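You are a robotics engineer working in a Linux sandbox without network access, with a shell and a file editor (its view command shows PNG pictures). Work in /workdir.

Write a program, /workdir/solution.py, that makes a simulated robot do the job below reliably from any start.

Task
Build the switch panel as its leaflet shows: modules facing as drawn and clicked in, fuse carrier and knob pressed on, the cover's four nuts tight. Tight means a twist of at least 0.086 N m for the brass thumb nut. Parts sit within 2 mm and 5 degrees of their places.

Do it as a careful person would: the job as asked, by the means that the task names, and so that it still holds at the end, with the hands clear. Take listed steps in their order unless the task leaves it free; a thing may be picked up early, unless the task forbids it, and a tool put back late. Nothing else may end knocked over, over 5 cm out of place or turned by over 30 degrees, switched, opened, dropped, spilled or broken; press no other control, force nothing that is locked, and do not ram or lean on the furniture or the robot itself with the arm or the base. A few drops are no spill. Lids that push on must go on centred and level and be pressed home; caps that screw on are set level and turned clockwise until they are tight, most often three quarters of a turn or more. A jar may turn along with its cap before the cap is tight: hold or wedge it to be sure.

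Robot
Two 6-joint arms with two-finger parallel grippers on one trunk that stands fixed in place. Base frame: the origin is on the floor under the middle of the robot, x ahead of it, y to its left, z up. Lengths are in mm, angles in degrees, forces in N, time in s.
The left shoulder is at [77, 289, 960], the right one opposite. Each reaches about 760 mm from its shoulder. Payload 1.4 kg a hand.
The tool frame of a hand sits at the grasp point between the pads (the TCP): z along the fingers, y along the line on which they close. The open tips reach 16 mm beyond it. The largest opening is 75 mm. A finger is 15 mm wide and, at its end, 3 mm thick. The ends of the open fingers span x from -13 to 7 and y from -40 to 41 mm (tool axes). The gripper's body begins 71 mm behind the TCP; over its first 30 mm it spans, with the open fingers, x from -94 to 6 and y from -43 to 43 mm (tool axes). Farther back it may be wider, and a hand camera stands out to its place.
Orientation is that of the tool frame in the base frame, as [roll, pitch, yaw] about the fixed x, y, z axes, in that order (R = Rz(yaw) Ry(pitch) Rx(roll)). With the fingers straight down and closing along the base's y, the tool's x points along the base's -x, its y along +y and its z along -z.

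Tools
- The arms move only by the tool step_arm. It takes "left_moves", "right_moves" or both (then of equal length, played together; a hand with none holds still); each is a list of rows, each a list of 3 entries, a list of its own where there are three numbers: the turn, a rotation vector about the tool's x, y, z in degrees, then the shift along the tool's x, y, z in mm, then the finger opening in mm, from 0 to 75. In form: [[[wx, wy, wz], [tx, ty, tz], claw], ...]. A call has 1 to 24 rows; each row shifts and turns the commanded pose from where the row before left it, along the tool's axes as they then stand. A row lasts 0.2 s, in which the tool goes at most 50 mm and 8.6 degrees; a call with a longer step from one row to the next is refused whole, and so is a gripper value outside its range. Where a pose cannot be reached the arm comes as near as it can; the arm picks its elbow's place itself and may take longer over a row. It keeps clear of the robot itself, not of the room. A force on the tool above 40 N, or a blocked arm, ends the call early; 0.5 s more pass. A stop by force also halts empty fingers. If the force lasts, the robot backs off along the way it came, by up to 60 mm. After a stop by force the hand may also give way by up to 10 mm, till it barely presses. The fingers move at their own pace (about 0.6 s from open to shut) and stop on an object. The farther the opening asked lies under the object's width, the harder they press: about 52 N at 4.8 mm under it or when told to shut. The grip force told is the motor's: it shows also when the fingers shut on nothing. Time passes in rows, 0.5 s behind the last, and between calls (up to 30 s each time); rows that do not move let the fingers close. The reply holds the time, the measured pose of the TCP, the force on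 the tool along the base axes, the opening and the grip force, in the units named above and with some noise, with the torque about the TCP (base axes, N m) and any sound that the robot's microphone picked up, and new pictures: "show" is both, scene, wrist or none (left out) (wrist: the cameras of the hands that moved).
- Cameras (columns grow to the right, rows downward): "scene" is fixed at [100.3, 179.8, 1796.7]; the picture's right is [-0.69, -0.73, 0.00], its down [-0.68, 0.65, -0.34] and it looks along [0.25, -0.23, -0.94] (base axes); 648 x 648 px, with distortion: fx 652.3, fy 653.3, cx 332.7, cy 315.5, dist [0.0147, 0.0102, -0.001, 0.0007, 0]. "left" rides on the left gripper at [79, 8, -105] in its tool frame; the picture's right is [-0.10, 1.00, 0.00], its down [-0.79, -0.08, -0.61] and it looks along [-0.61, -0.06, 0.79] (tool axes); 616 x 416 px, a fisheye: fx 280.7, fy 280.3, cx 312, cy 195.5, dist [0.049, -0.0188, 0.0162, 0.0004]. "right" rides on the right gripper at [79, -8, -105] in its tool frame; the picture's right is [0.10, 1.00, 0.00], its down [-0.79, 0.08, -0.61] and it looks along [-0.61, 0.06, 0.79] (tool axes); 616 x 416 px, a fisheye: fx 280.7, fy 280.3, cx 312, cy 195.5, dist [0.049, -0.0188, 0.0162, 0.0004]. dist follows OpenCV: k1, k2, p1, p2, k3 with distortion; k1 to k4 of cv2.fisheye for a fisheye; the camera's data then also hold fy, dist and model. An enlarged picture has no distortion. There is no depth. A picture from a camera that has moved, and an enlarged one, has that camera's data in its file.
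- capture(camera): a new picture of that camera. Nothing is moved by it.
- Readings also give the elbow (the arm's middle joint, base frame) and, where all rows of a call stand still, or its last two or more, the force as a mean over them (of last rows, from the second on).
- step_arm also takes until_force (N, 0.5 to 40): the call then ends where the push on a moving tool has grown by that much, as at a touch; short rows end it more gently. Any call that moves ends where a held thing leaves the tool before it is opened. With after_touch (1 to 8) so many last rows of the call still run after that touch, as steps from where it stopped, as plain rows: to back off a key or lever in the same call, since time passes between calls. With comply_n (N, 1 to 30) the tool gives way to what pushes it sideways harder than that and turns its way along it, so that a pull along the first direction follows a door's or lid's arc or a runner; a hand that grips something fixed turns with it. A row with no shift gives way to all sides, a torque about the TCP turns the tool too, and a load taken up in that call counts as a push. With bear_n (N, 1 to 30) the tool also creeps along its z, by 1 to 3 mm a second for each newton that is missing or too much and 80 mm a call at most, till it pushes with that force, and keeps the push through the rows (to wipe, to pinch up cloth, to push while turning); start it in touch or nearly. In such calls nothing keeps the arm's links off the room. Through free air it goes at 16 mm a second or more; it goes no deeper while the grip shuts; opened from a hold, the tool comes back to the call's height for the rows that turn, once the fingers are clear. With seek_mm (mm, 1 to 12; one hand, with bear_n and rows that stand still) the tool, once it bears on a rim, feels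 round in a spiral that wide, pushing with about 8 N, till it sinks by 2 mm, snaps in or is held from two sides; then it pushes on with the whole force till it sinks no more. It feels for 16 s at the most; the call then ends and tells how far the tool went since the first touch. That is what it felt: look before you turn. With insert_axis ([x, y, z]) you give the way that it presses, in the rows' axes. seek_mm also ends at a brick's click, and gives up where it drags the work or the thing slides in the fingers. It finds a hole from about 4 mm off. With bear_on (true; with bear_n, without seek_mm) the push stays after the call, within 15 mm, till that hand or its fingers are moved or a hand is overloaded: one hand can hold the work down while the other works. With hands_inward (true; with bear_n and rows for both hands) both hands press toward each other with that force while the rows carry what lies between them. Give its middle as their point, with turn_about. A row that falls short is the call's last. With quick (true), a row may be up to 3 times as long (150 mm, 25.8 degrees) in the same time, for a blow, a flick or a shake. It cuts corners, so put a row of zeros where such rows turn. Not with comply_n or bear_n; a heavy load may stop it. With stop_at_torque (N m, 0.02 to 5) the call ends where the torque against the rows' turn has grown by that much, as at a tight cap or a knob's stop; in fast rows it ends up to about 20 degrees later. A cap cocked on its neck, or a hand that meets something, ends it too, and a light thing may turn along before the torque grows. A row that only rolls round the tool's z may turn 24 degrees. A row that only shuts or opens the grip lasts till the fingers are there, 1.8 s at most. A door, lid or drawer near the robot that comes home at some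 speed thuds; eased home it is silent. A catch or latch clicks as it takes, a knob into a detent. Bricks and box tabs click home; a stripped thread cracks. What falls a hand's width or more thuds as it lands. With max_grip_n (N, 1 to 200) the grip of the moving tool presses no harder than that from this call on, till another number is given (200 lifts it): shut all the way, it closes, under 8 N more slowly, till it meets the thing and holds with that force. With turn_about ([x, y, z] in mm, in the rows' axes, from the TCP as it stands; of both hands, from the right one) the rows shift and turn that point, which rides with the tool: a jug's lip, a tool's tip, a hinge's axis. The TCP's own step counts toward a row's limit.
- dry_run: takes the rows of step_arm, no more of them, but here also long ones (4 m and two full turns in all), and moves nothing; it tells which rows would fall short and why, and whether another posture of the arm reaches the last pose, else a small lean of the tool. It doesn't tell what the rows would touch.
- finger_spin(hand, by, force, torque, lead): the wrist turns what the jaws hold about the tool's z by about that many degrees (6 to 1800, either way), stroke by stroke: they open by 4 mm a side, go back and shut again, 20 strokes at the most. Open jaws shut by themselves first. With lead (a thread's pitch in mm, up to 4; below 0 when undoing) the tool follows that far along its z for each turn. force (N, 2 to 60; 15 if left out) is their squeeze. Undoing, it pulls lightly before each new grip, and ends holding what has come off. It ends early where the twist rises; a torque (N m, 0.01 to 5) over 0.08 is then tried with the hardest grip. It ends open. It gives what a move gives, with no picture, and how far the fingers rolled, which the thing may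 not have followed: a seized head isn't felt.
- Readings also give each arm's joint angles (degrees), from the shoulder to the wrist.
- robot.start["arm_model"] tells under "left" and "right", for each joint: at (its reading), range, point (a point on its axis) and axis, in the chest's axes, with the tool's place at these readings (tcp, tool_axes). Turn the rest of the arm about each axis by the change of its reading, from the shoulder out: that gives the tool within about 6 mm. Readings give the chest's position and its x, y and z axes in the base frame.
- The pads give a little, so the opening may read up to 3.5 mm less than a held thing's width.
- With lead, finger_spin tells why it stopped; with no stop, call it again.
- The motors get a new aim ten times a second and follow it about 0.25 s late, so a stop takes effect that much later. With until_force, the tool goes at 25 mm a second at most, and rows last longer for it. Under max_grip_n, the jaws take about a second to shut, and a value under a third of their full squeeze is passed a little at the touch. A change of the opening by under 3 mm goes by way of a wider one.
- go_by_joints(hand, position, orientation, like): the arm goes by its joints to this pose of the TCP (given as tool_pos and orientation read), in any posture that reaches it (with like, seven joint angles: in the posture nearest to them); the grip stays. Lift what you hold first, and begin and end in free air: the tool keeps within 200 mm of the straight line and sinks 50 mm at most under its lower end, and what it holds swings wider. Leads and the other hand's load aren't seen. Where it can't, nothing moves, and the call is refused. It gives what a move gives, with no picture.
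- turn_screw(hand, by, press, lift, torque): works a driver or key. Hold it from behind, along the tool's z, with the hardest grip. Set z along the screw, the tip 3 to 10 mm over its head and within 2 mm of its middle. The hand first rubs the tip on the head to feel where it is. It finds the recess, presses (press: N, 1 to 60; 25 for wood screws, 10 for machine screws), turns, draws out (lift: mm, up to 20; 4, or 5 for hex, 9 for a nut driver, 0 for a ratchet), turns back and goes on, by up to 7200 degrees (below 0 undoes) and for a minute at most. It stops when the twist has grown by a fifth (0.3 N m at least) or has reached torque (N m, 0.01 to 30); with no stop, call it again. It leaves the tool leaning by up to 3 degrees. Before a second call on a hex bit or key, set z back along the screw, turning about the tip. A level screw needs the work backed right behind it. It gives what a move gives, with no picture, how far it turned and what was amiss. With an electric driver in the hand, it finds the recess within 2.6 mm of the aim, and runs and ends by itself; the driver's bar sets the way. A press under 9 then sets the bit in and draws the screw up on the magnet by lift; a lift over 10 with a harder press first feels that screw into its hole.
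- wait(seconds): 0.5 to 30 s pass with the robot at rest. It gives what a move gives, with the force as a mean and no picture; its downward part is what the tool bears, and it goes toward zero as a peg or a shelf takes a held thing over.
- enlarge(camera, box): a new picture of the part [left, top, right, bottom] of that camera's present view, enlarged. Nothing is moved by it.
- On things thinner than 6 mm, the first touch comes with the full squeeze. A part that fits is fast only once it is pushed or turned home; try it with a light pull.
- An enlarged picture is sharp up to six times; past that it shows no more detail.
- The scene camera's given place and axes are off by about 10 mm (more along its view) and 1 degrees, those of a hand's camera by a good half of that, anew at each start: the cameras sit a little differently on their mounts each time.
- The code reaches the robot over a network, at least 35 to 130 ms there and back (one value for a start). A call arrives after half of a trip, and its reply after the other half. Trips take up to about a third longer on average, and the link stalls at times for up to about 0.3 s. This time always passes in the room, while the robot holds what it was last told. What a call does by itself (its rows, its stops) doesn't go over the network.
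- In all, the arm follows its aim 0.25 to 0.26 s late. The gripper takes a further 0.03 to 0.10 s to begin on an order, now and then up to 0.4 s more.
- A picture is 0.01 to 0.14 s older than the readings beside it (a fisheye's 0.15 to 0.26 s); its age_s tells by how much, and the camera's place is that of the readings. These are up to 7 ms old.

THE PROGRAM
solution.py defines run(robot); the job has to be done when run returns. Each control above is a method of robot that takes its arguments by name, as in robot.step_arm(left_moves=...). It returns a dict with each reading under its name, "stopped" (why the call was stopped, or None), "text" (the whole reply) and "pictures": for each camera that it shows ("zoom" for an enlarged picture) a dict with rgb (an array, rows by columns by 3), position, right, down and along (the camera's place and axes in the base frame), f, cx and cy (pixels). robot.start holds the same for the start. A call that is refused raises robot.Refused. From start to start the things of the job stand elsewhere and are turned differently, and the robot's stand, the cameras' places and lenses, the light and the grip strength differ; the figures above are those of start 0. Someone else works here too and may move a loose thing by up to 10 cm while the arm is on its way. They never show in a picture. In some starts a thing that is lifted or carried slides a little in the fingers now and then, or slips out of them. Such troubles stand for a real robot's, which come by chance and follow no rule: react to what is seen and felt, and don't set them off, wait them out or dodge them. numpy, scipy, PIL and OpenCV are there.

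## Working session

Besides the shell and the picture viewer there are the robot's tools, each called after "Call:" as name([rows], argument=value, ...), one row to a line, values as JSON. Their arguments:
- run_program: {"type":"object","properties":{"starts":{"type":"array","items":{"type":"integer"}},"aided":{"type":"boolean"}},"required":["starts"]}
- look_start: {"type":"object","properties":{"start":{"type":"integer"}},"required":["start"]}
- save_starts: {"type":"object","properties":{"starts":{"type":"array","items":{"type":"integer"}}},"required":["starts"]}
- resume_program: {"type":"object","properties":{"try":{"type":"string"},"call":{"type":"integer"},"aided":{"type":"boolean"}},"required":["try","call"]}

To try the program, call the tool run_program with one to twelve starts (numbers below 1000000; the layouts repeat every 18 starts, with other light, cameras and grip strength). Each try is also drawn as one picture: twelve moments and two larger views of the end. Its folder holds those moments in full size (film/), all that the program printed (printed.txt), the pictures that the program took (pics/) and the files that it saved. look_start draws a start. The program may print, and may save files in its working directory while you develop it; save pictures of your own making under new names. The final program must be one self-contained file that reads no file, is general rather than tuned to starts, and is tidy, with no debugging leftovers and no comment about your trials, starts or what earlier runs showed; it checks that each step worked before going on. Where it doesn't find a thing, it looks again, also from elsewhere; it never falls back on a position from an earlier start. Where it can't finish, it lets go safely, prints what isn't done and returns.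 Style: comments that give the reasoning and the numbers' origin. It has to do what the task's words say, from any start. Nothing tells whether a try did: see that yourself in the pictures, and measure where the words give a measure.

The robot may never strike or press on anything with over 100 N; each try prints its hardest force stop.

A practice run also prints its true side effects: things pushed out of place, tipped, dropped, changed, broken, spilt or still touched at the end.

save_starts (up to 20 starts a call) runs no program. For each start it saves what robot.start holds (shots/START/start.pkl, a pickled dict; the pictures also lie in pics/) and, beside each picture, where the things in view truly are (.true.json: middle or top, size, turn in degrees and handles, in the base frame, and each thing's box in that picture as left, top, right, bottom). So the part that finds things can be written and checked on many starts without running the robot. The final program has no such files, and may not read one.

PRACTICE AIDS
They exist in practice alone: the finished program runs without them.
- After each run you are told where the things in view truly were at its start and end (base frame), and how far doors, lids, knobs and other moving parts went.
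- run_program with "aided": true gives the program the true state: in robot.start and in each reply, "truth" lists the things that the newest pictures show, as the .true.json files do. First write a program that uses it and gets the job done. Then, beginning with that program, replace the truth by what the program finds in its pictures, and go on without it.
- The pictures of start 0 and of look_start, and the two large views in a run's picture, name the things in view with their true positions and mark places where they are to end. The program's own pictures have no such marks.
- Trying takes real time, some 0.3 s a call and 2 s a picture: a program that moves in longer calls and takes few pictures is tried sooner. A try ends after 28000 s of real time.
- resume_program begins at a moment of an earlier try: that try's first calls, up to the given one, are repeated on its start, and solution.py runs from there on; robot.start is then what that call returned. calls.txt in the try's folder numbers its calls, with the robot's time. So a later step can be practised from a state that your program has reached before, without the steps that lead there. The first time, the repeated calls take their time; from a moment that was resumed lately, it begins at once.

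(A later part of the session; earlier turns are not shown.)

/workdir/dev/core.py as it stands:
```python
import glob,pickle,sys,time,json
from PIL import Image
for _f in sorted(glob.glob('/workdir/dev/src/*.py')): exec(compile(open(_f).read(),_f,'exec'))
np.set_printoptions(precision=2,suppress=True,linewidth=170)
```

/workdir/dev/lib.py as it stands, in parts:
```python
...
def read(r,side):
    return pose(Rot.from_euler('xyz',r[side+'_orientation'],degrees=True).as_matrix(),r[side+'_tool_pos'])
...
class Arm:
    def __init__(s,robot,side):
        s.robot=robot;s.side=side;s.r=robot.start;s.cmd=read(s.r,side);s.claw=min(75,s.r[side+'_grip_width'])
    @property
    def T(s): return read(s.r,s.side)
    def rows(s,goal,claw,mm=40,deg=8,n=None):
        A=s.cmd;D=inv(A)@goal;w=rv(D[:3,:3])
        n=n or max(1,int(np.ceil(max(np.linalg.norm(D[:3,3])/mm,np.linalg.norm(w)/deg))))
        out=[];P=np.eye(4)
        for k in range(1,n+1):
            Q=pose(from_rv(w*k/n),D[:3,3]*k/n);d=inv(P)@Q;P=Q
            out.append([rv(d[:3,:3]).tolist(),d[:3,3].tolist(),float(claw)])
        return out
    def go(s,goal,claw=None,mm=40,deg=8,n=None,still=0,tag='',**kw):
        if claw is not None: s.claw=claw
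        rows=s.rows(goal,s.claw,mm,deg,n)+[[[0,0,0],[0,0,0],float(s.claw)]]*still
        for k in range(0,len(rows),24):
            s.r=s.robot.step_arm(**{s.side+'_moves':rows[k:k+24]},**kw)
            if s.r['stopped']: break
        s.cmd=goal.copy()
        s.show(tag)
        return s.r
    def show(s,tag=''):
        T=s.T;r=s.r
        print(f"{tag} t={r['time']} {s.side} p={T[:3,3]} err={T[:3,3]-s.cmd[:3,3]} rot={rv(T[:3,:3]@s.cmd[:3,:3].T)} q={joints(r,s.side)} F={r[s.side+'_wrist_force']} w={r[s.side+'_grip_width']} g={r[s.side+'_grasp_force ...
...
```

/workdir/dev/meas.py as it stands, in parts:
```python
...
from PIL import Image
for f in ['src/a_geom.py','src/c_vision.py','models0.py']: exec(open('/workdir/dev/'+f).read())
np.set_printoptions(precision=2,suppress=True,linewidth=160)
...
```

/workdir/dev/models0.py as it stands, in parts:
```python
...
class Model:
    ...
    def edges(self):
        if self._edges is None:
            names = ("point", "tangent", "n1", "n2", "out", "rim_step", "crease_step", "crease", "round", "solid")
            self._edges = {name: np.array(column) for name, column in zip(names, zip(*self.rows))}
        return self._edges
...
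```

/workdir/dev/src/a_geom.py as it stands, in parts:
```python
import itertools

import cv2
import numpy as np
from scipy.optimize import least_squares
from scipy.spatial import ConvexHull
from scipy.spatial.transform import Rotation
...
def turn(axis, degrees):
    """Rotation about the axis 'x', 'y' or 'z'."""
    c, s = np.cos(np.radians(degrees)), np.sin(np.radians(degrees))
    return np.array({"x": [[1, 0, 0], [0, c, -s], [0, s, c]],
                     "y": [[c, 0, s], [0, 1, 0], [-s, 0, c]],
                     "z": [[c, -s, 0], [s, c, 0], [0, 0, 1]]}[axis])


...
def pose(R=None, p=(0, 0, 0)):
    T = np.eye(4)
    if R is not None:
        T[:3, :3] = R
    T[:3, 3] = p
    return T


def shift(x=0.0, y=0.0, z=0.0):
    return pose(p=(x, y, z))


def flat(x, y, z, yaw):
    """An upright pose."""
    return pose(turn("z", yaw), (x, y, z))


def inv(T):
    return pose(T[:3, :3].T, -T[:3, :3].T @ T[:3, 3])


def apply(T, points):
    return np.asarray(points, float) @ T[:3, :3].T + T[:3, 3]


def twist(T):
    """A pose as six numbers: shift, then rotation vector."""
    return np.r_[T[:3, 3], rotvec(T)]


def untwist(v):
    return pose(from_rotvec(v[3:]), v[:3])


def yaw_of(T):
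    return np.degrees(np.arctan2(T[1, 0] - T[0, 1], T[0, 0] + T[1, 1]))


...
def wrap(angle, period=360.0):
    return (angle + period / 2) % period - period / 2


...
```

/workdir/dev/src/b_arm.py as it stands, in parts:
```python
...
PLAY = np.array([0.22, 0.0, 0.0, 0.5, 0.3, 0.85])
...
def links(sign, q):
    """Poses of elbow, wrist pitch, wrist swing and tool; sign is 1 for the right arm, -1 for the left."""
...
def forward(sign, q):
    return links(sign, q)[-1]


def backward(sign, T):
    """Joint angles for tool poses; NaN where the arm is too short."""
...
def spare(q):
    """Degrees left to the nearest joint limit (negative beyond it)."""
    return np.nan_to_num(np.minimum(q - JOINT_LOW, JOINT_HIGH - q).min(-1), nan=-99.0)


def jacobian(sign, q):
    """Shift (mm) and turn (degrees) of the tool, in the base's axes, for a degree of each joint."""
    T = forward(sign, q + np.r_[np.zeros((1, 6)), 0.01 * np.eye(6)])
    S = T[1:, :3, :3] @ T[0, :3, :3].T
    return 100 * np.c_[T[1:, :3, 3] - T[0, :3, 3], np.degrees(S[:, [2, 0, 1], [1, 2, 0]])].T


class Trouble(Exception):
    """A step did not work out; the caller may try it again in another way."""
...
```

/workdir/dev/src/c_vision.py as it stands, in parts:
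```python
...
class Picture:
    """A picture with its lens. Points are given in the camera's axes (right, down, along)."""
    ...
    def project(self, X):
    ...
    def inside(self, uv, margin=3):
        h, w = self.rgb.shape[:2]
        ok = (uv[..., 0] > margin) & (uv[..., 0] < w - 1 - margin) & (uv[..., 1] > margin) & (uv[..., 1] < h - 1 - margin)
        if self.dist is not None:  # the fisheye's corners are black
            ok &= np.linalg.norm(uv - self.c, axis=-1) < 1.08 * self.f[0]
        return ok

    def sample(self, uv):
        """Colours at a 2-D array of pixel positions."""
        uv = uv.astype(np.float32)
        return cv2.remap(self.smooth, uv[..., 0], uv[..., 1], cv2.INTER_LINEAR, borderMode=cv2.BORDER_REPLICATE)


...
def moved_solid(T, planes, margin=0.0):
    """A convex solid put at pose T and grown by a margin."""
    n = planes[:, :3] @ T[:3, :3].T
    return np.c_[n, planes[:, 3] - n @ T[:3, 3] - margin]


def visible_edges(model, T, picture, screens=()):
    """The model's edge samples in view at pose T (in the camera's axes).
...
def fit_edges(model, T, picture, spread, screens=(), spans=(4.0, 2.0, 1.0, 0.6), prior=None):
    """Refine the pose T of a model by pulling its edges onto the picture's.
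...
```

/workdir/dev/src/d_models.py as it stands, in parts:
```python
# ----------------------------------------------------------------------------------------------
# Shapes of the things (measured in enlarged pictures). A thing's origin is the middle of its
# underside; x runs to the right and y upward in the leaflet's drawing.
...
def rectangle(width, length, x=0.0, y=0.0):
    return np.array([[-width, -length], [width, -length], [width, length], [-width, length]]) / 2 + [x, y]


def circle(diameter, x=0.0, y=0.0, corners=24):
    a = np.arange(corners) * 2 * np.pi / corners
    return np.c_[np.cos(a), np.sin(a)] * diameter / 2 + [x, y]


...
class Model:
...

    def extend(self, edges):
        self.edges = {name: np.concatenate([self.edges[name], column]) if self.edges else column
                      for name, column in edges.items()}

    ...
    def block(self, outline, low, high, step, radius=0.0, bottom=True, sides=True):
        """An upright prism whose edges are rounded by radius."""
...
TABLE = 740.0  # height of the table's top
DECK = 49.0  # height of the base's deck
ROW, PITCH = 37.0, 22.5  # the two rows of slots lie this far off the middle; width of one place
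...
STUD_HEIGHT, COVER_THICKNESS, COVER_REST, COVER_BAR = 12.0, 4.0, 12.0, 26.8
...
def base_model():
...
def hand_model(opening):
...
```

```bash
cd /workdir/dev; cat > src/e_scene.py <<'EOF'
# ----------------------------------------------------------------------------------------------
# What is where: one Kalman filter for the arms' reading errors and the poses of all things
# ----------------------------------------------------------------------------------------------

def carry(T):
    """Turns a small twist in some axes into the same motion in the axes that lie at T in them."""
    R, (x, y, z) = T[:3, :3].T, np.radians(T[:3, 3])
    return np.block([[R, R @ [[0, z, -y], [-z, 0, x], [y, -x, 0]]], [np.zeros((3, 3)), R]])


class Hand(Arm):
    """An arm with a model of how its true pose differs from its readings."""

    # For each joint: a fixed offset, a part that changes with the posture, the play, and the sag
    # under the hand's weight. Then the shoulder's place and the camera's seat on the hand.
    OFFSET, WANDER, SLACK, SAG, STAND, SEAT = (slice(a, b) for a, b in itertools.pairwise((0, 6, 12, 18, 24, 27, 33)))
    SPREAD = np.r_[1.5, 1.5, 1.5, 3.5, 2.5, 2.5, 0.2, 0.2, 0.2, 0.45, 0.35, 0.4, 0.4 * PLAY, 0, 0.7, 0.7, 1.5, 1.5, 0,
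                   10, 10, 8, 3, 3, 4, 0.5, 0.5, 0.5]

    def __init__(self, robot, side, first):
        super().__init__(robot, side)
        self.states = np.arange(first, first + len(self.SPREAD))
        self.errors = np.zeros(len(self.SPREAD))
        self.errors[self.SLACK] = PLAY
        self.lens = Picture(robot.start["pictures"][side])
        self.mount = inv(forward(self.sign, self.q)) @ self.lens.told
        self.seen_at = self.q.copy()
        # The gripper's body, which fills this patch of every picture, is a neutral grey.
        self.grey = np.median(self.lens.rgb[330:400, 230:400].reshape(-1, 3), axis=0) + 4.0

    def bump(self, change):
        self.errors = self.errors + change

    def factors(self, q, sense):
        """What the four kinds of joint error are multiplied by at these readings."""
        weight = forward(self.sign, q + np.r_[np.zeros((1, 6)), 0.01 * np.eye(6)])[:, 2] @ [-44, 0, -120, 1]
        lever = (weight[0] - weight[1:]) / np.radians(0.01) / 300
        # The hand's weight takes up the play of a joint that it turns; else the link trails the motor.
        return np.array([np.ones(6), np.full(6, self.nearness(q)), np.clip(lever / 0.04 - sense, -1, 1), lever])

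    def nearness(self, q):
        return np.exp(-np.linalg.norm(q - self.seen_at) / 40)

    def joint_error(self, q, sense):
        return (self.factors(q, sense) * self.errors[:24].reshape(4, 6)).sum(0)

    @property
    def T(self):
        """The tool's true pose."""
        return shift(*self.errors[self.STAND]) @ forward(self.sign, self.q + self.joint_error(self.q, self.sense))

    @property
    def eye(self):
        """The camera's true pose in the tool's axes."""
        return self.mount @ untwist(self.errors[self.SEAT])

    def rough_reading(self, T):
        """The joint readings for true tool poses (any array of them), to within a degree."""
        return backward(self.sign, shift(*-self.errors[self.STAND]) @ T) - self.errors[self.OFFSET]

    def rough_links(self, q):
        return [shift(*self.errors[self.STAND]) @ T for T in links(self.sign, q + self.errors[self.OFFSET])]

    def reading(self, T, sense=0):
        q = self.rough_reading(T)
        if spare(q) < -1:
            raise Trouble(f"a pose is out of the {self.side} arm's reach")
        return q + self.errors[self.OFFSET] - self.joint_error(q, sense)


class Thing:
    """Something with a pose T on its parent: a hand, another thing, or (None) the room."""

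    def __init__(self, kind, model, states):
        self.kind, self.model, self.states = kind, model, states
        self.local, self.parent = np.eye(4), None

    def bump(self, change):
        self.local = self.local @ untwist(change)

    @property
    def T(self):
        return self.local if self.parent is None else self.parent.T @ self.local


class Scene:
    # What a picture cannot tell however sharp it is: the models are only so exact.
    FLOOR = np.diag([0.1, 0.1, 0.25, 0.25, 0.25, 0.1]) ** 2

    def __init__(self, robot):
        size = len(Hand.SPREAD)
        self.hands = [Hand(robot, "right", 0), Hand(robot, "left", size)]
        self.P = np.diag(np.tile(Hand.SPREAD, 2) ** 2)
        self.things, self.owners = [], list(self.hands)

    def add(self, kind, model, T, spread):
        thing = Thing(kind, model, len(self.P) + np.arange(6))
        self.P = np.pad(self.P, (0, 6))
        self.things.append(thing)
        self.owners.append(thing)
        self.put(thing, T, None, spread)
        return thing

    def put(self, thing, T, parent, spread):
        """Start afresh with a thing at pose T in the room."""
        thing.parent, thing.local = parent, T if parent is None else inv(parent.T) @ T
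        self.P[thing.states], self.P[:, thing.states] = 0, 0
        self.loosen(thing, spread)

    def loosen(self, thing, spread):
        """The thing may have moved by this much (sideways, up, tilt, turn)."""
        R = np.kron(np.eye(2), thing.T[:3, :3])
        self.P[np.ix_(thing.states, thing.states)] += R.T @ np.diag(np.array(spread)[[0, 0, 1, 2, 2, 3]] ** 2.0) @ R

    def arrive(self, hand):
        """Before a picture: the part of the error that changes with the posture is partly forgotten."""
        moved = np.abs(hand.q - hand.seen_at).max() > 0.15
        kept, states = hand.nearness(hand.q) * (0.9 if moved else 0.99), hand.states[Hand.WANDER]
        hand.errors[Hand.WANDER] *= kept
        self.P[states] *= kept
        self.P[:, states] *= kept
        self.P[states, states] += (1 - kept ** 2) * Hand.SPREAD[Hand.WANDER] ** 2
        hand.seen_at = hand.q.copy()

    def expect(self, hand, thing):
        """The thing's pose in the hand's camera (None: the hand's own), and its change with each state."""
        H, local = np.zeros((6, len(self.P))), np.eye(4)
        while isinstance(thing, Thing):
            H[:, thing.states] = carry(local)
            local, thing = thing.local @ local, thing.parent or "room"
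        if thing == "room":
            tool, factors = hand.T, hand.factors(hand.q, hand.sense)
            J = np.kron(np.eye(2), tool[:3, :3].T) @ jacobian(hand.sign, hand.q + hand.joint_error(hand.q, hand.sense))
            H[:, hand.states[Hand.STAND]] = -carry(local)[:, :3]
            local = inv(tool) @ local
            H[:, hand.states[:24]] = -np.tile(carry(local) @ J, 4) * factors.ravel()
        T = inv(hand.eye) @ local
        H[:, hand.states[Hand.SEAT]] = -carry(T)
        return T, H

    def doubt(self, H):
        return H @ self.P @ H.T + self.FLOOR

    def absorb(self, hand, thing, fit, limit=30.0):
        """Take in a fit, unless it is too far (chi squared over limit) from what was expected."""
        total = np.zeros(len(self.P))
        for round_ in range(3):
            T, H = self.expect(hand, thing)
            S = self.doubt(H)
            gain = np.linalg.inv(fit.info @ S + np.eye(6))
            pull = gain @ (fit.info @ (twist(inv(T) @ fit.T) + H @ total) + fit.gradient)
            if round_ == 0 and pull @ S @ pull > limit:
                return False
            change = self.P @ H.T @ pull - total
            total += change
            for owner in self.owners:
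                owner.bump(change[owner.states])
        PH = self.P @ H.T
        self.P = self.P - PH @ gain @ fit.info @ PH.T
        self.P = (self.P + self.P.T) / 2
        return True


class View:
    """A picture from a hand's camera, with what is known of the scene."""

    def __init__(self, scene, hand, data):
        self.scene, self.hand, self.picture = scene, hand, Picture(data)
        self.fingers = hand_model(hand.width)
        scene.arrive(hand)

    @property
    def camera(self):
        return self.hand.T @ self.hand.eye

    def screens(self, but=None):
        """The solids that may hide a thing, in the camera's axes, a little larger than life."""
        solids = [moved_solid(inv(self.hand.eye), planes, 1.2) for planes in self.fingers.solids]
        seen_from = inv(self.camera)
        for thing in self.scene.things:
            if thing is not but and (but is None or np.linalg.norm((thing.T - but.T)[:3, 3]) < thing.model.radius + but.model.radius + 80):
                # What a thing rests on, or what rests on it, hides it only with its true size.
                margin = -0.5 if but is not None and (but.parent is thing or thing.parent is but) else 0.8
                solids += [moved_solid(seen_from @ thing.T, planes, margin) for planes in thing.model.solids]
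        return solids

    def fit(self, thing):
        """Fit a thing (None: the fingers), searching as far as its place is in doubt."""
        model, screens = (self.fingers, ()) if thing is None else (thing.model, self.screens(thing))
        T, H = self.scene.expect(self.hand, thing)
        S = self.scene.doubt(H)
        spread = np.sqrt(np.diag(S))
        far = np.clip(2 * (spread[:3].max() + np.radians(spread[3:].max()) * min(model.radius, 60)), 2, 10)
        return fit_edges(model, T, self.picture, 4 * S, screens, np.geomspace(far, 0.6, 3 + int(far / 3)))

    def track(self, thing, least=0.55):
        """Refine a thing's pose, and with it the arm's; tells whether it was found."""
        fit = self.fit(thing)
        return fit.share > least and fit.count >= 20 and self.scene.absorb(self.hand, thing, fit)
EOF
python3 - <<'EOF'
s=open('src/d_models.py').read()
s=s.replace('''    def extend(self, edges):''','''    @property
    def radius(self):
        return np.linalg.norm(self.edges["point"], axis=1).max()

    def extend(self, edges):''')
open('src/d_models.py','w').write(s)
s=open('src/a_geom.py').read()
s=s.replace("import itertools\n","import functools\nimport itertools\n").replace("from scipy.optimize import least_squares\n","")
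open('src/a_geom.py','w').write(s)
EOF
cat > src/f_find.py <<'EOF'
# ----------------------------------------------------------------------------------------------
# Finding things whose place is not known
# ----------------------------------------------------------------------------------------------

def ramp(value, low, high):
    return np.clip((value - low) / (high - low), 0, 1)


def colours(rgb, grey):
    """How much each pixel looks like each kind of surface (0 to 1).

    Against the gripper's grey, log(red / blue) is about -0.37 on the table, under -0.9 on the fuse
    carrier, 0 on white, grey and black, and over 0.5 on brown, red, yellow and brass.
    """
    red, green, blue = np.moveaxis(np.log((rgb + 4.0) / grey), -1, 0)
    warm, reddish = red - blue, red - green
    table = ramp(warm, -0.12, -0.24) * ramp(warm, -0.85, -0.65) * ramp(blue - green, 0.0, 0.06)
    yellow = ramp(green - blue, 0.2, 0.4) * ramp(reddish - 0.6 * warm, 0.0, -0.1) * ramp(warm, 0.2, 0.4)
    return {"table": table, "solid": 1 - table, "neutral": ramp(np.abs(warm), 0.25, 0.13), "blue": ramp(warm, -0.65, -0.85),
            "yellow": yellow, "brown": ramp(reddish, 0.12, 0.25) * (1 - yellow), "warm": ramp(warm, 0.2, 0.4)}


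class Plan:
    """A view redrawn as from straight above, true for things at height z."""

    LOW, HIGH = np.array([130.0, -650]), np.array([870.0, 650])  # all that the arms can reach

    def __init__(self, view, z, step):
        self.step = step
        x, y = np.meshgrid(*(np.arange(a, b, step) for a, b in zip(self.LOW, self.HIGH)), indexing="ij")
        X = apply(inv(view.camera), np.stack([x, y, np.full_like(x, z)], -1))
        uv = view.picture.project(X)
        own = np.zeros(view.picture.rgb.shape[:2], np.float32)
        for corners in view.fingers.corners:
            paint(own, view.picture, apply(inv(view.hand.eye), corners))
        own = cv2.dilate(own, np.ones((7, 7)))
        self.known = ((X[..., 2] > 50) & view.picture.inside(uv)
                      & (cv2.remap(own, *np.moveaxis(uv.astype(np.float32), -1, 0), cv2.INTER_NEAREST) == 0)).astype(np.float32)
        self.maps = {name: (value * self.known).astype(np.float32)
                     for name, value in colours(view.picture.sample(uv), view.hand.grey).items()}

    def place(self, index):
        return self.LOW + self.step * np.asarray(index)

    def mean(self, name, kernel, doubt=0.15):
        """A map's mean under a kernel, over the pixels in view; a share doubt counts as unlike."""
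        kernel = kernel / kernel.sum()
        seen, total = (cv2.filter2D(m, -1, kernel, borderType=cv2.BORDER_CONSTANT) for m in (self.known, self.maps[name]))
        return np.maximum(total, 0) / (doubt + (1 - doubt) * np.maximum(seen, 0))


def paint(canvas, picture, corners):
    """Fill the outline of a convex solid whose corners are given in the camera's axes."""
    between = (corners[:, None, None] + np.linspace(0, 0.5, 4)[:, None] * (corners - corners[:, None])[:, :, None]).reshape(-1, 3)
    uv = picture.project(between[between[:, 2] > 5])
    if len(uv) > 2:
        cv2.fillConvexPoly(canvas, cv2.convexHull(np.clip(uv, -4000, 4000).astype(np.int32)), 1)


# The two large things as seen from above: the height of their top and its colours, outermost first.
DRAWINGS = {
    "base": (DECK, [("neutral", rectangle(270, 165))] + [("warm", rectangle(178, 38, 0, y)) for y in (-ROW, ROW)]),
    "cover": (COVER_REST + COVER_THICKNESS, [("solid", rectangle(277, 173)), ("brown", rectangle(277, 173))]
              + [("table", rectangle(181, 47, 0, y)) for y in (-ROW, ROW)]),
}


def locate_large(view, kind):
    """The likeliest pose of the base or the cover by its colours (to half a turn), and its score."""
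    height, drawing = DRAWINGS[kind]
    plan, best = Plan(view, TABLE + height, 5.0), (0.0, None)
    names = list(dict.fromkeys(name for name, _ in drawing))
    for yaw in range(0, 180, 4):
        canvas = np.zeros((71, 71), np.uint8)
        for name, outline in drawing:
            corners = (outline @ turn("z", yaw)[:2, :2].T / plan.step + 35)[:, ::-1]
            cv2.fillConvexPoly(canvas, np.round(corners * 16).astype(np.int32), names.index(name) + 1, shift=4)
        score = np.prod([plan.mean(name, (canvas == k + 1).astype(np.float32), 0.3)
                         for k, name in enumerate(names) if (canvas == k + 1).any()], axis=0)
        if score.max() > best[0]:
            index = np.unravel_index(score.argmax(), score.shape)
            best = score.max(), flat(*plan.place(index), TABLE + (COVER_REST if kind == "cover" else 0), yaw)
    return best


def acquire_large(view, thing):
    """Fit the base or the cover from a rough pose. The slots repeat, so several starts are tried."""
    scene, rough, fits = view.scene, thing.T, []
    screens = view.screens(thing)
    for flip in (0, 180) if thing.kind == "base" else (0,):
        thing.local = rough @ flat(0, 0, 0, flip)
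        T, H = scene.expect(view.hand, thing)
        for along in (0, -12, 12):
            fit = fit_edges(thing.model, T @ shift(along), view.picture, 2 * scene.doubt(H), screens, (12, 8, 5, 3, 2, 1, 0.6), T)
            fits.append((fit.share, flip, fit))
    share, flip, fit = max(fits, key=lambda entry: entry[0])
    thing.local = rough @ flat(0, 0, 0, flip)
    rival = max([other for other, way, _ in fits if way != flip], default=0)
    print(thing.kind, np.array([f[0] for f in fits]))
    return share > max(0.55, rival + 0.04) and scene.absorb(view.hand, thing, fit)
EOF
cat > off.py <<'EOF'
from core import *
class Fake:
    def __init__(s,start): s.start=start
def load(s):
    d=pickle.load(open(f'../runs/014_start{s}/d.pkl','rb'));return Scene(Fake(d['start'])),d
def at_view(sc,x,which):
    h=sc.hands[x['side']=='left'];h.q,h.sense,h.width=x['q'],x['sense'],x['w'];return View(sc,h,x[which])
def truth(d):
    out={}
    for l in [d['start']['truth']]+[x['truth'] or [] for x in d['D']]:
        for t in l: out[(t['name'],tuple(t['centre']))]=t
    return list(out.values())
def overlay(v,things=None):
    im=(255*(v.picture.rgb/255.)**.7).astype(np.uint8)
    for t in [None]+list(v.scene.things if things is None else things):
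        T=v.scene.expect(v.hand,t)[0];m=v.fingers if t is None else t.model
        P=visible_edges(m,T,v.picture,() if t is None else v.screens(t))[0]
        for u in v.picture.project(apply(T,P)): cv2.circle(im,(int(u[0]*8),int(u[1]*8)),6,(255,0,255),-1,cv2.LINE_AA,3)
    return im
STARTS=(18,19,22,23,25,26,27,32,35)
EOF
cat > t.py <<'EOF'
from off import *
for s in STARTS:
    sc,d=load(s);D=d['D'];t0=time.time();tb=[t for t in truth(d) if 'panel' in t['name']][0];tc=[t for t in truth(d) if 'cover' in t['name']][0]
    v=at_view(sc,D[0],'wide');f=v.fit(None);print(s,'fingers',round(f.share,2),v.track(None),end=' ')
    score,T=locate_large(v,'base');print(round(float(score),2),T[:2,3]-tb['centre'][:2],wrap(yaw_of(T)-tb['yaw'],180),end=' ')
    b=sc.add('base',base_model(),T,(20,.1,.05,5));ok=acquire_large(v,b)
    print('   ',ok,(b.T@shift(-7))[:2,3]-tb['centre'][:2],round(wrap(yaw_of(b.T)-tb['yaw']),1),end=' ')
    for i,w in((1,'wide'),(1,'zoom'),(7,'wide'),(7,'zoom'),(8,'wide'),(8,'zoom')):
        v=at_view(sc,D[i],w);v.track(None);f=v.fit(b);print(round(f.share,2),int(v.track(b)),end=', ')
    v=at_view(sc,D[9],'wide');score,T=locate_large(v,'cover');print(round(float(score),2),T[:2,3]-tc['centre'][:2],round(time.time()-t0,1))
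EOF
python3 t.py
```

```text
18 fingers 0.5 False 0.38 [-12.  17.] -1.0 base [0.94 0.94 0.52 0.85 0.5  0.85]
    True [-1.21  7.9 ] 1.2 1.0 1, 0.84 1, 0.44 0, 0.32 0, 0.93 1, 0.72 1, 0.47 [6. 7.] 4.0
19 fingers 0.9 True 0.48 [ 9. -9.] -5.0 base [0.88 0.88 0.88 0.99 0.99 0.99]
    True [10.48 -5.31] -2.4 0.96 1, 0.88 1, 0.6 1, 0.48 0, 0.68 1, 0.47 0, 0.57 [ 6. 16.] 3.8
22 fingers 0.98 True 0.4 [-9. -5.] 0.0 base [0.75 0.75 0.6  0.84 0.58 0.84]
    True [ 0.84 -3.12] 0.4 0.69 1, 0.38 0, 0.33 0, 0.39 0, 0.29 0, 0.3 0, 0.14 [ 23. -67.] 4.4
23 fingers 0.54 False 0.54 [ -1. -11.] -9.0 base [0.99 0.99 0.6  0.89 0.52 0.89]
    True [ 16.05 -18.97] -6.3 0.55 0, 0.46 0, 0.27 0, 0.24 0, 0.27 0, 0.31 0, 0.5 [-6. -4.] 4.2
25 fingers 0.92 True 0.44 [  5. -24.] -5.0 base [0.79 0.79 0.62 0.92 0.6  0.92]
    True [  9.64 -14.73] -3.7 0.98 1, 0.81 1, 0.38 0, 0.31 0, 0.22 0, 0.32 0, 0.11 [-196. -143.] 4.2
26 fingers 0.9 True 0.32 [13. 10.] 0.0 base [0.67 0.67 0.58 0.8  0.28 0.85]
    True [4.71 9.06] 0.7 0.43 0, 0.76 1, 0.14 0, 0.22 0, 0.29 0, 0.4 0, 0.26 [ 12. -85.] 4.0
27 fingers 0.33 False 0.55 [-13. -14.] -1.0 base [0.84 0.7  0.56 0.94 0.94 0.51]
    True [10.26  1.77] -0.3 0.55 1, 0.55 0, 0.25 0, 0.23 0, 0.94 1, 0.82 1, 0.59 [-3. 10.] 4.4
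32 fingers 0.64 False 0.49 [4. 2.] -2.0 base [0.84 0.84 0.43 0.94 0.36 0.94]
    True [-0.96 -1.88] -0.7 1.0 1, 0.0 0, 0.42 0, 0.38 0, 0.59 1, 0.5 0, 0.24 [-5. 12.] 4.0
35 fingers 0.56 True 0.6 [-10. -27.] 6.0 base [0.84 0.42 0.84 0.94 0.94 0.94]
    True [-2.29 -8.  ] 4.4 0.97 1, 0.93 1, 0.22 0, 0.12 0, 0.59 1, 0.55 0, 0.6 [-8.  3.] 4.1
```

```bash
cd /workdir; ls dev dev/src dev/tests; wc -l dev/src/*.py
```

```text
dev:
__pycache__
build.py
cal13.pkl
cal13b.pkl
cal13c.pkl
core.py
dump.py
hooks.py
kin.py
lib.py
meas.py
models0.py
mont.py
off.py
sheet.py
src
t.py
t2.py
tab.py
tests
v

dev/src:
a_geom.py
b_arm.py
c_vision.py
d_models.py
e_scene.py
f_find.py

dev/tests:
servo.py
survey.py
   79 dev/src/a_geom.py
  180 dev/src/b_arm.py
  162 dev/src/c_vision.py
  201 dev/src/d_models.py
  199 dev/src/e_scene.py
  100 dev/src/f_find.py
  921 total
```

```bash
cd /workdir; cat dev/src/a_geom.py dev/src/b_arm.py
```

```text
import functools
import itertools

import cv2
import numpy as np
from scipy.spatial import ConvexHull
from scipy.spatial.transform import Rotation

# ----------------------------------------------------------------------------------------------
# Poses (4 x 4 matrices; mm and degrees throughout)
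# ----------------------------------------------------------------------------------------------

DOWN = np.diag([-1.0, 1.0, -1.0])  # the tool's axes with the fingers down, closing along y


def turn(axis, degrees):
    """Rotation about the axis 'x', 'y' or 'z'."""
    c, s = np.cos(np.radians(degrees)), np.sin(np.radians(degrees))
    return np.array({"x": [[1, 0, 0], [0, c, -s], [0, s, c]],
                     "y": [[c, 0, s], [0, 1, 0], [-s, 0, c]],
                     "z": [[c, -s, 0], [s, c, 0], [0, 0, 1]]}[axis])


def rotvec(R):
    return np.degrees(cv2.Rodrigues(np.ascontiguousarray(R[:3, :3]))[0][:, 0])


def from_rotvec(w):
    return cv2.Rodrigues(np.radians(np.asarray(w, float)))[0]


def pose(R=None, p=(0, 0, 0)):
    T = np.eye(4)
    if R is not None:
        T[:3, :3] = R
    T[:3, 3] = p
    return T


def shift(x=0.0, y=0.0, z=0.0):
    return pose(p=(x, y, z))


def flat(x, y, z, yaw):
    """An upright pose."""
    return pose(turn("z", yaw), (x, y, z))


def inv(T):
    return pose(T[:3, :3].T, -T[:3, :3].T @ T[:3, 3])


def apply(T, points):
    return np.asarray(points, float) @ T[:3, :3].T + T[:3, 3]


def twist(T):
    """A pose as six numbers: shift, then rotation vector."""
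    return np.r_[T[:3, 3], rotvec(T)]


def untwist(v):
    return pose(from_rotvec(v[3:]), v[:3])


def yaw_of(T):
    return np.degrees(np.arctan2(T[1, 0] - T[0, 1], T[0, 0] + T[1, 1]))


def tilt_of(T):
    return np.degrees(np.arccos(np.clip(T[2, 2], -1, 1)))


def wrap(angle, period=360.0):
    return (angle + period / 2) % period - period / 2


def unit(v):
    return v / (np.linalg.norm(v, axis=-1, keepdims=True) + 1e-12)
# ----------------------------------------------------------------------------------------------
# The arms
# ----------------------------------------------------------------------------------------------

# Six joints (the readings' third angle is a dummy): shoulder turn, shoulder lift, elbow, wrist
# pitch, wrist swing, roll. Ranges and link lengths are those of robot.start["arm_model"].
JOINT_LOW = np.array([-148.0, -88, 20, -88, 2, -118])  # the elbow is kept short of straight (14)
JOINT_HIGH = np.array([173.0, 118, 175, 88, 178, 118])
UPPER_ARM, FOREARM, WRIST, HAND = 264.0, np.array([245.0, 0, 60]), 74.0, np.array([-44, 0, -166.3])
# How far a moving joint trails its aim (friction), and how far the link trails the motor (play).
FRICTION = np.array([0.4, 1.2, 0.7, 0.5, 0.6, 0.65])
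PLAY = np.array([0.22, 0.0, 0.0, 0.5, 0.3, 0.85])


def turns(axis, degrees):
    """Poses that turn about the axis 0, 1 or 2, for an array of angles."""
    a = np.radians(degrees)
    T = np.zeros(np.shape(a) + (4, 4))
    i, j = (axis + 1) % 3, (axis + 2) % 3
    T[..., axis, axis] = T[..., 3, 3] = 1
    T[..., i, i] = T[..., j, j] = np.cos(a)
    T[..., j, i] = np.sin(a)
    T[..., i, j] = -T[..., j, i]
    return T


def links(sign, q):
    """Poses of elbow, wrist pitch, wrist swing and tool; sign is 1 for the right arm, -1 for the left."""
    q = np.moveaxis(np.asarray(q, float), -1, 0)
    upper = shift(60, -300 * sign, 960) @ turns(2, sign * q[0]) @ shift(20) @ turns(1, q[1])
    elbow = upper @ shift(z=UPPER_ARM) @ turns(1, q[2] - 90)
    pitch = elbow @ shift(*FOREARM) @ turns(1, q[3] - 90)
    swing = pitch @ shift(z=-WRIST) @ turns(0, -sign * (q[4] - 90))
    return elbow, pitch, swing, swing @ turns(2, -sign * q[5]) @ pose(DOWN, HAND)


def forward(sign, q):
    return links(sign, q)[-1]


def backward(sign, T):
    """Joint angles for tool poses; NaN where the arm is too short."""
    R = T[..., :3, :3] @ DOWN
    wrist = T[..., :3, 3] - R @ HAND - [60, -300 * sign, 960]
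    azimuth = np.degrees(np.arctan2(wrist[..., 1], wrist[..., 0]))
    M = turns(2, -azimuth)[..., :3, :3] @ R
    pitch = np.arctan2(M[..., 0, 2], M[..., 2, 2])
    swing = np.degrees(np.arcsin(np.clip(M[..., 1, 2], -1, 1)))
    roll = np.degrees(np.arctan2(M[..., 1, 0], M[..., 1, 1]))
    out = np.hypot(wrist[..., 0], wrist[..., 1]) - 20 + WRIST * np.sin(pitch)
    up = wrist[..., 2] + WRIST * np.cos(pitch)
    lower = np.linalg.norm(FOREARM)
    cos = (out ** 2 + up ** 2 - UPPER_ARM ** 2 - lower ** 2) / (2 * UPPER_ARM * lower)
    bend = np.arccos(np.where(np.abs(cos) < 1, cos, np.nan))
    lift = np.degrees(np.arctan2(out, up) - np.arctan2(lower * np.sin(bend), UPPER_ARM + lower * np.cos(bend)))
    elbow = np.degrees(bend + np.arctan2(FOREARM[2], FOREARM[0]))
    return np.stack([sign * azimuth, lift, elbow, np.degrees(pitch) - lift - elbow + 180,
                     90 + sign * swing, -sign * roll], -1)


def spare(q):
    """Degrees left to the nearest joint limit (negative beyond it)."""
    return np.nan_to_num(np.minimum(q - JOINT_LOW, JOINT_HIGH - q).min(-1), nan=-99.0)


def jacobian(sign, q):
    """Shift (mm) and turn (degrees) of the tool, in the base's axes, for a degree of each joint."""
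    T = forward(sign, q + np.r_[np.zeros((1, 6)), 0.01 * np.eye(6)])
    S = T[1:, :3, :3] @ T[0, :3, :3].T
    return 100 * np.c_[T[1:, :3, 3] - T[0, :3, 3], np.degrees(S[:, [2, 0, 1], [1, 2, 0]])].T


class Trouble(Exception):
    """A step did not work out; the caller may try it again in another way."""


class Arm:
    """Drives one arm in terms of its joint readings.

    The rows of step_arm add up on the commanded pose, so the joint angles of that pose (the aim)
    are kept here. A joint comes to rest short of its aim by its friction; that lag is learnt for
    both directions and added to the aim.
    """

    def __init__(self, robot, side):
        self.robot, self.side, self.sign = robot, side, 1 if side == "right" else -1
        self.note(robot.start)
        self.aim, self.in_step = self.q.copy(), False
        self.claw = min(75.0, self.width)
        self.sense = np.zeros(6)  # the way each joint last went
        self.lag = {1: FRICTION.copy(), -1: -FRICTION}

    def note(self, reply):
        def reading(name):
            return np.array(reply[f"{self.side}_{name}"], float)

        self.reply, self.force = reply, reading("wrist_force")
        self.width, self.squeeze = float(reading("grip_width")), float(reading("grasp_force"))
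        # The angles are rounded to 0.1 degrees; the tool's position tells them more finely.
        q = np.delete(reading("joint angles"), 2)
        J = jacobian(self.sign, q)[:3]
        self.q = q + J.T @ np.linalg.solve(J @ J.T + 4 * np.eye(3), reading("tool_pos") - forward(self.sign, q)[:3, 3])

    def call(self, control, **arguments):
        """Use a control that leaves the commanded pose wherever it ends."""
        self.note(getattr(self.robot, control)(**arguments))
        self.aim, self.in_step = self.q.copy(), False
        return self.reply

    def fall_in_step(self):
        """Make the commanded pose known again; only go_by_joints sets it outright. For free air."""
        if self.in_step:
            return
        q = np.clip(self.q, JOINT_LOW + 1, JOINT_HIGH - 1)
        T = forward(self.sign, q)
        try:
            self.note(self.robot.go_by_joints(
                hand=self.side, position=T[:3, 3].tolist(), like=np.insert(q, 2, 0).tolist(),
                orientation=Rotation.from_matrix(T[:3, :3]).as_euler("xyz", degrees=True).tolist()))
            self.aim, self.in_step = q, True
        except self.robot.Refused:
            pass

    def play(self, aims, pace=1.0, **options):
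        """Lead the aim through these joint angles; pace is the share of the longest row allowed."""
        steps, last = [], self.aim
        for aim in np.clip(aims, JOINT_LOW, JOINT_HIGH):
            for count in itertools.count(1):
                between = np.linspace(last, aim, count + 1)
                T = forward(self.sign, between)
                rows = np.array([twist(inv(a) @ b) for a, b in zip(T, T[1:])])
                if (np.linalg.norm(rows.reshape(-1, 2, 3), axis=2) < pace * np.array([48, 8.3])).all():
                    break
            steps += zip(between[1:], rows)
            last = aim
        for first in range(0, len(steps), 24):
            part, before = steps[first:first + 24], self.q
            rows = [[row[3:].tolist(), row[:3].tolist(), self.claw] for _, row in part]
            self.note(self.robot.step_arm(**{self.side + "_moves": rows}, **options))
            self.aim = part[-1][0]
            self.sense = np.where(np.abs(self.q - before) > 2 * PLAY + 0.2, np.sign(self.q - before), self.sense)
            if self.reply["stopped"]:
                self.aim, self.in_step = self.q.copy(), False
                raise Trouble(f"the {self.side} arm was stopped: {self.reply['stopped']}")

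    def lag_for(self, sense):
        return np.where(sense > 0, self.lag[1], self.lag[-1])

    def follow(self, path, pace=1.0, **options):
        """Go through these joint readings, each joint aimed ahead by its lag."""
        aims, last, lag = [], self.q, self.aim - self.q
        for q in path:
            lag = np.where(np.abs(q - last) > 0.05, self.lag_for(q - last), lag)
            aims.append(q + lag)
            last = q
        self.play(aims, pace, **options)

    def settle(self, goal, sense, within=0.4, tries=3):
        """Come to rest at goal with every joint arriving the way that sense gives.

        Friction and play then always act alike, which makes small corrections come true. A joint
        that is beyond its goal, or last went the other way, first backs off through both.
        """
        for _ in range(tries):
            lag = self.lag_for(sense)
            back = ((goal - self.q) * sense < -0.04) | (self.sense != sense)
            run_up = np.where(back, goal + self.lag_for(-sense) - sense * (2 * PLAY + 0.5), self.aim)
            near = goal + lag - sense * np.where(back, 0.4, 0)
            self.play(([run_up] * 2 + [(run_up + near) / 2, near] if back.any() else []) + [goal + lag] * 2)
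            self.sense = sense.copy()
            seen = np.clip((self.aim - self.q) * sense, 0.2 * FRICTION, 2 * FRICTION + 0.3) * sense
            for way in (1, -1):
                self.lag[way] = np.where(sense == way, seen, self.lag[way])
            miss = jacobian(self.sign, goal) @ (self.q - goal)
            if np.linalg.norm(miss[:3] * [1, 1, 0.5]) < within:
                break

    def set_claw(self, opening, **options):
        self.claw = float(np.clip(opening, 0, 75))
        self.play([self.aim] * 2, **options)
```

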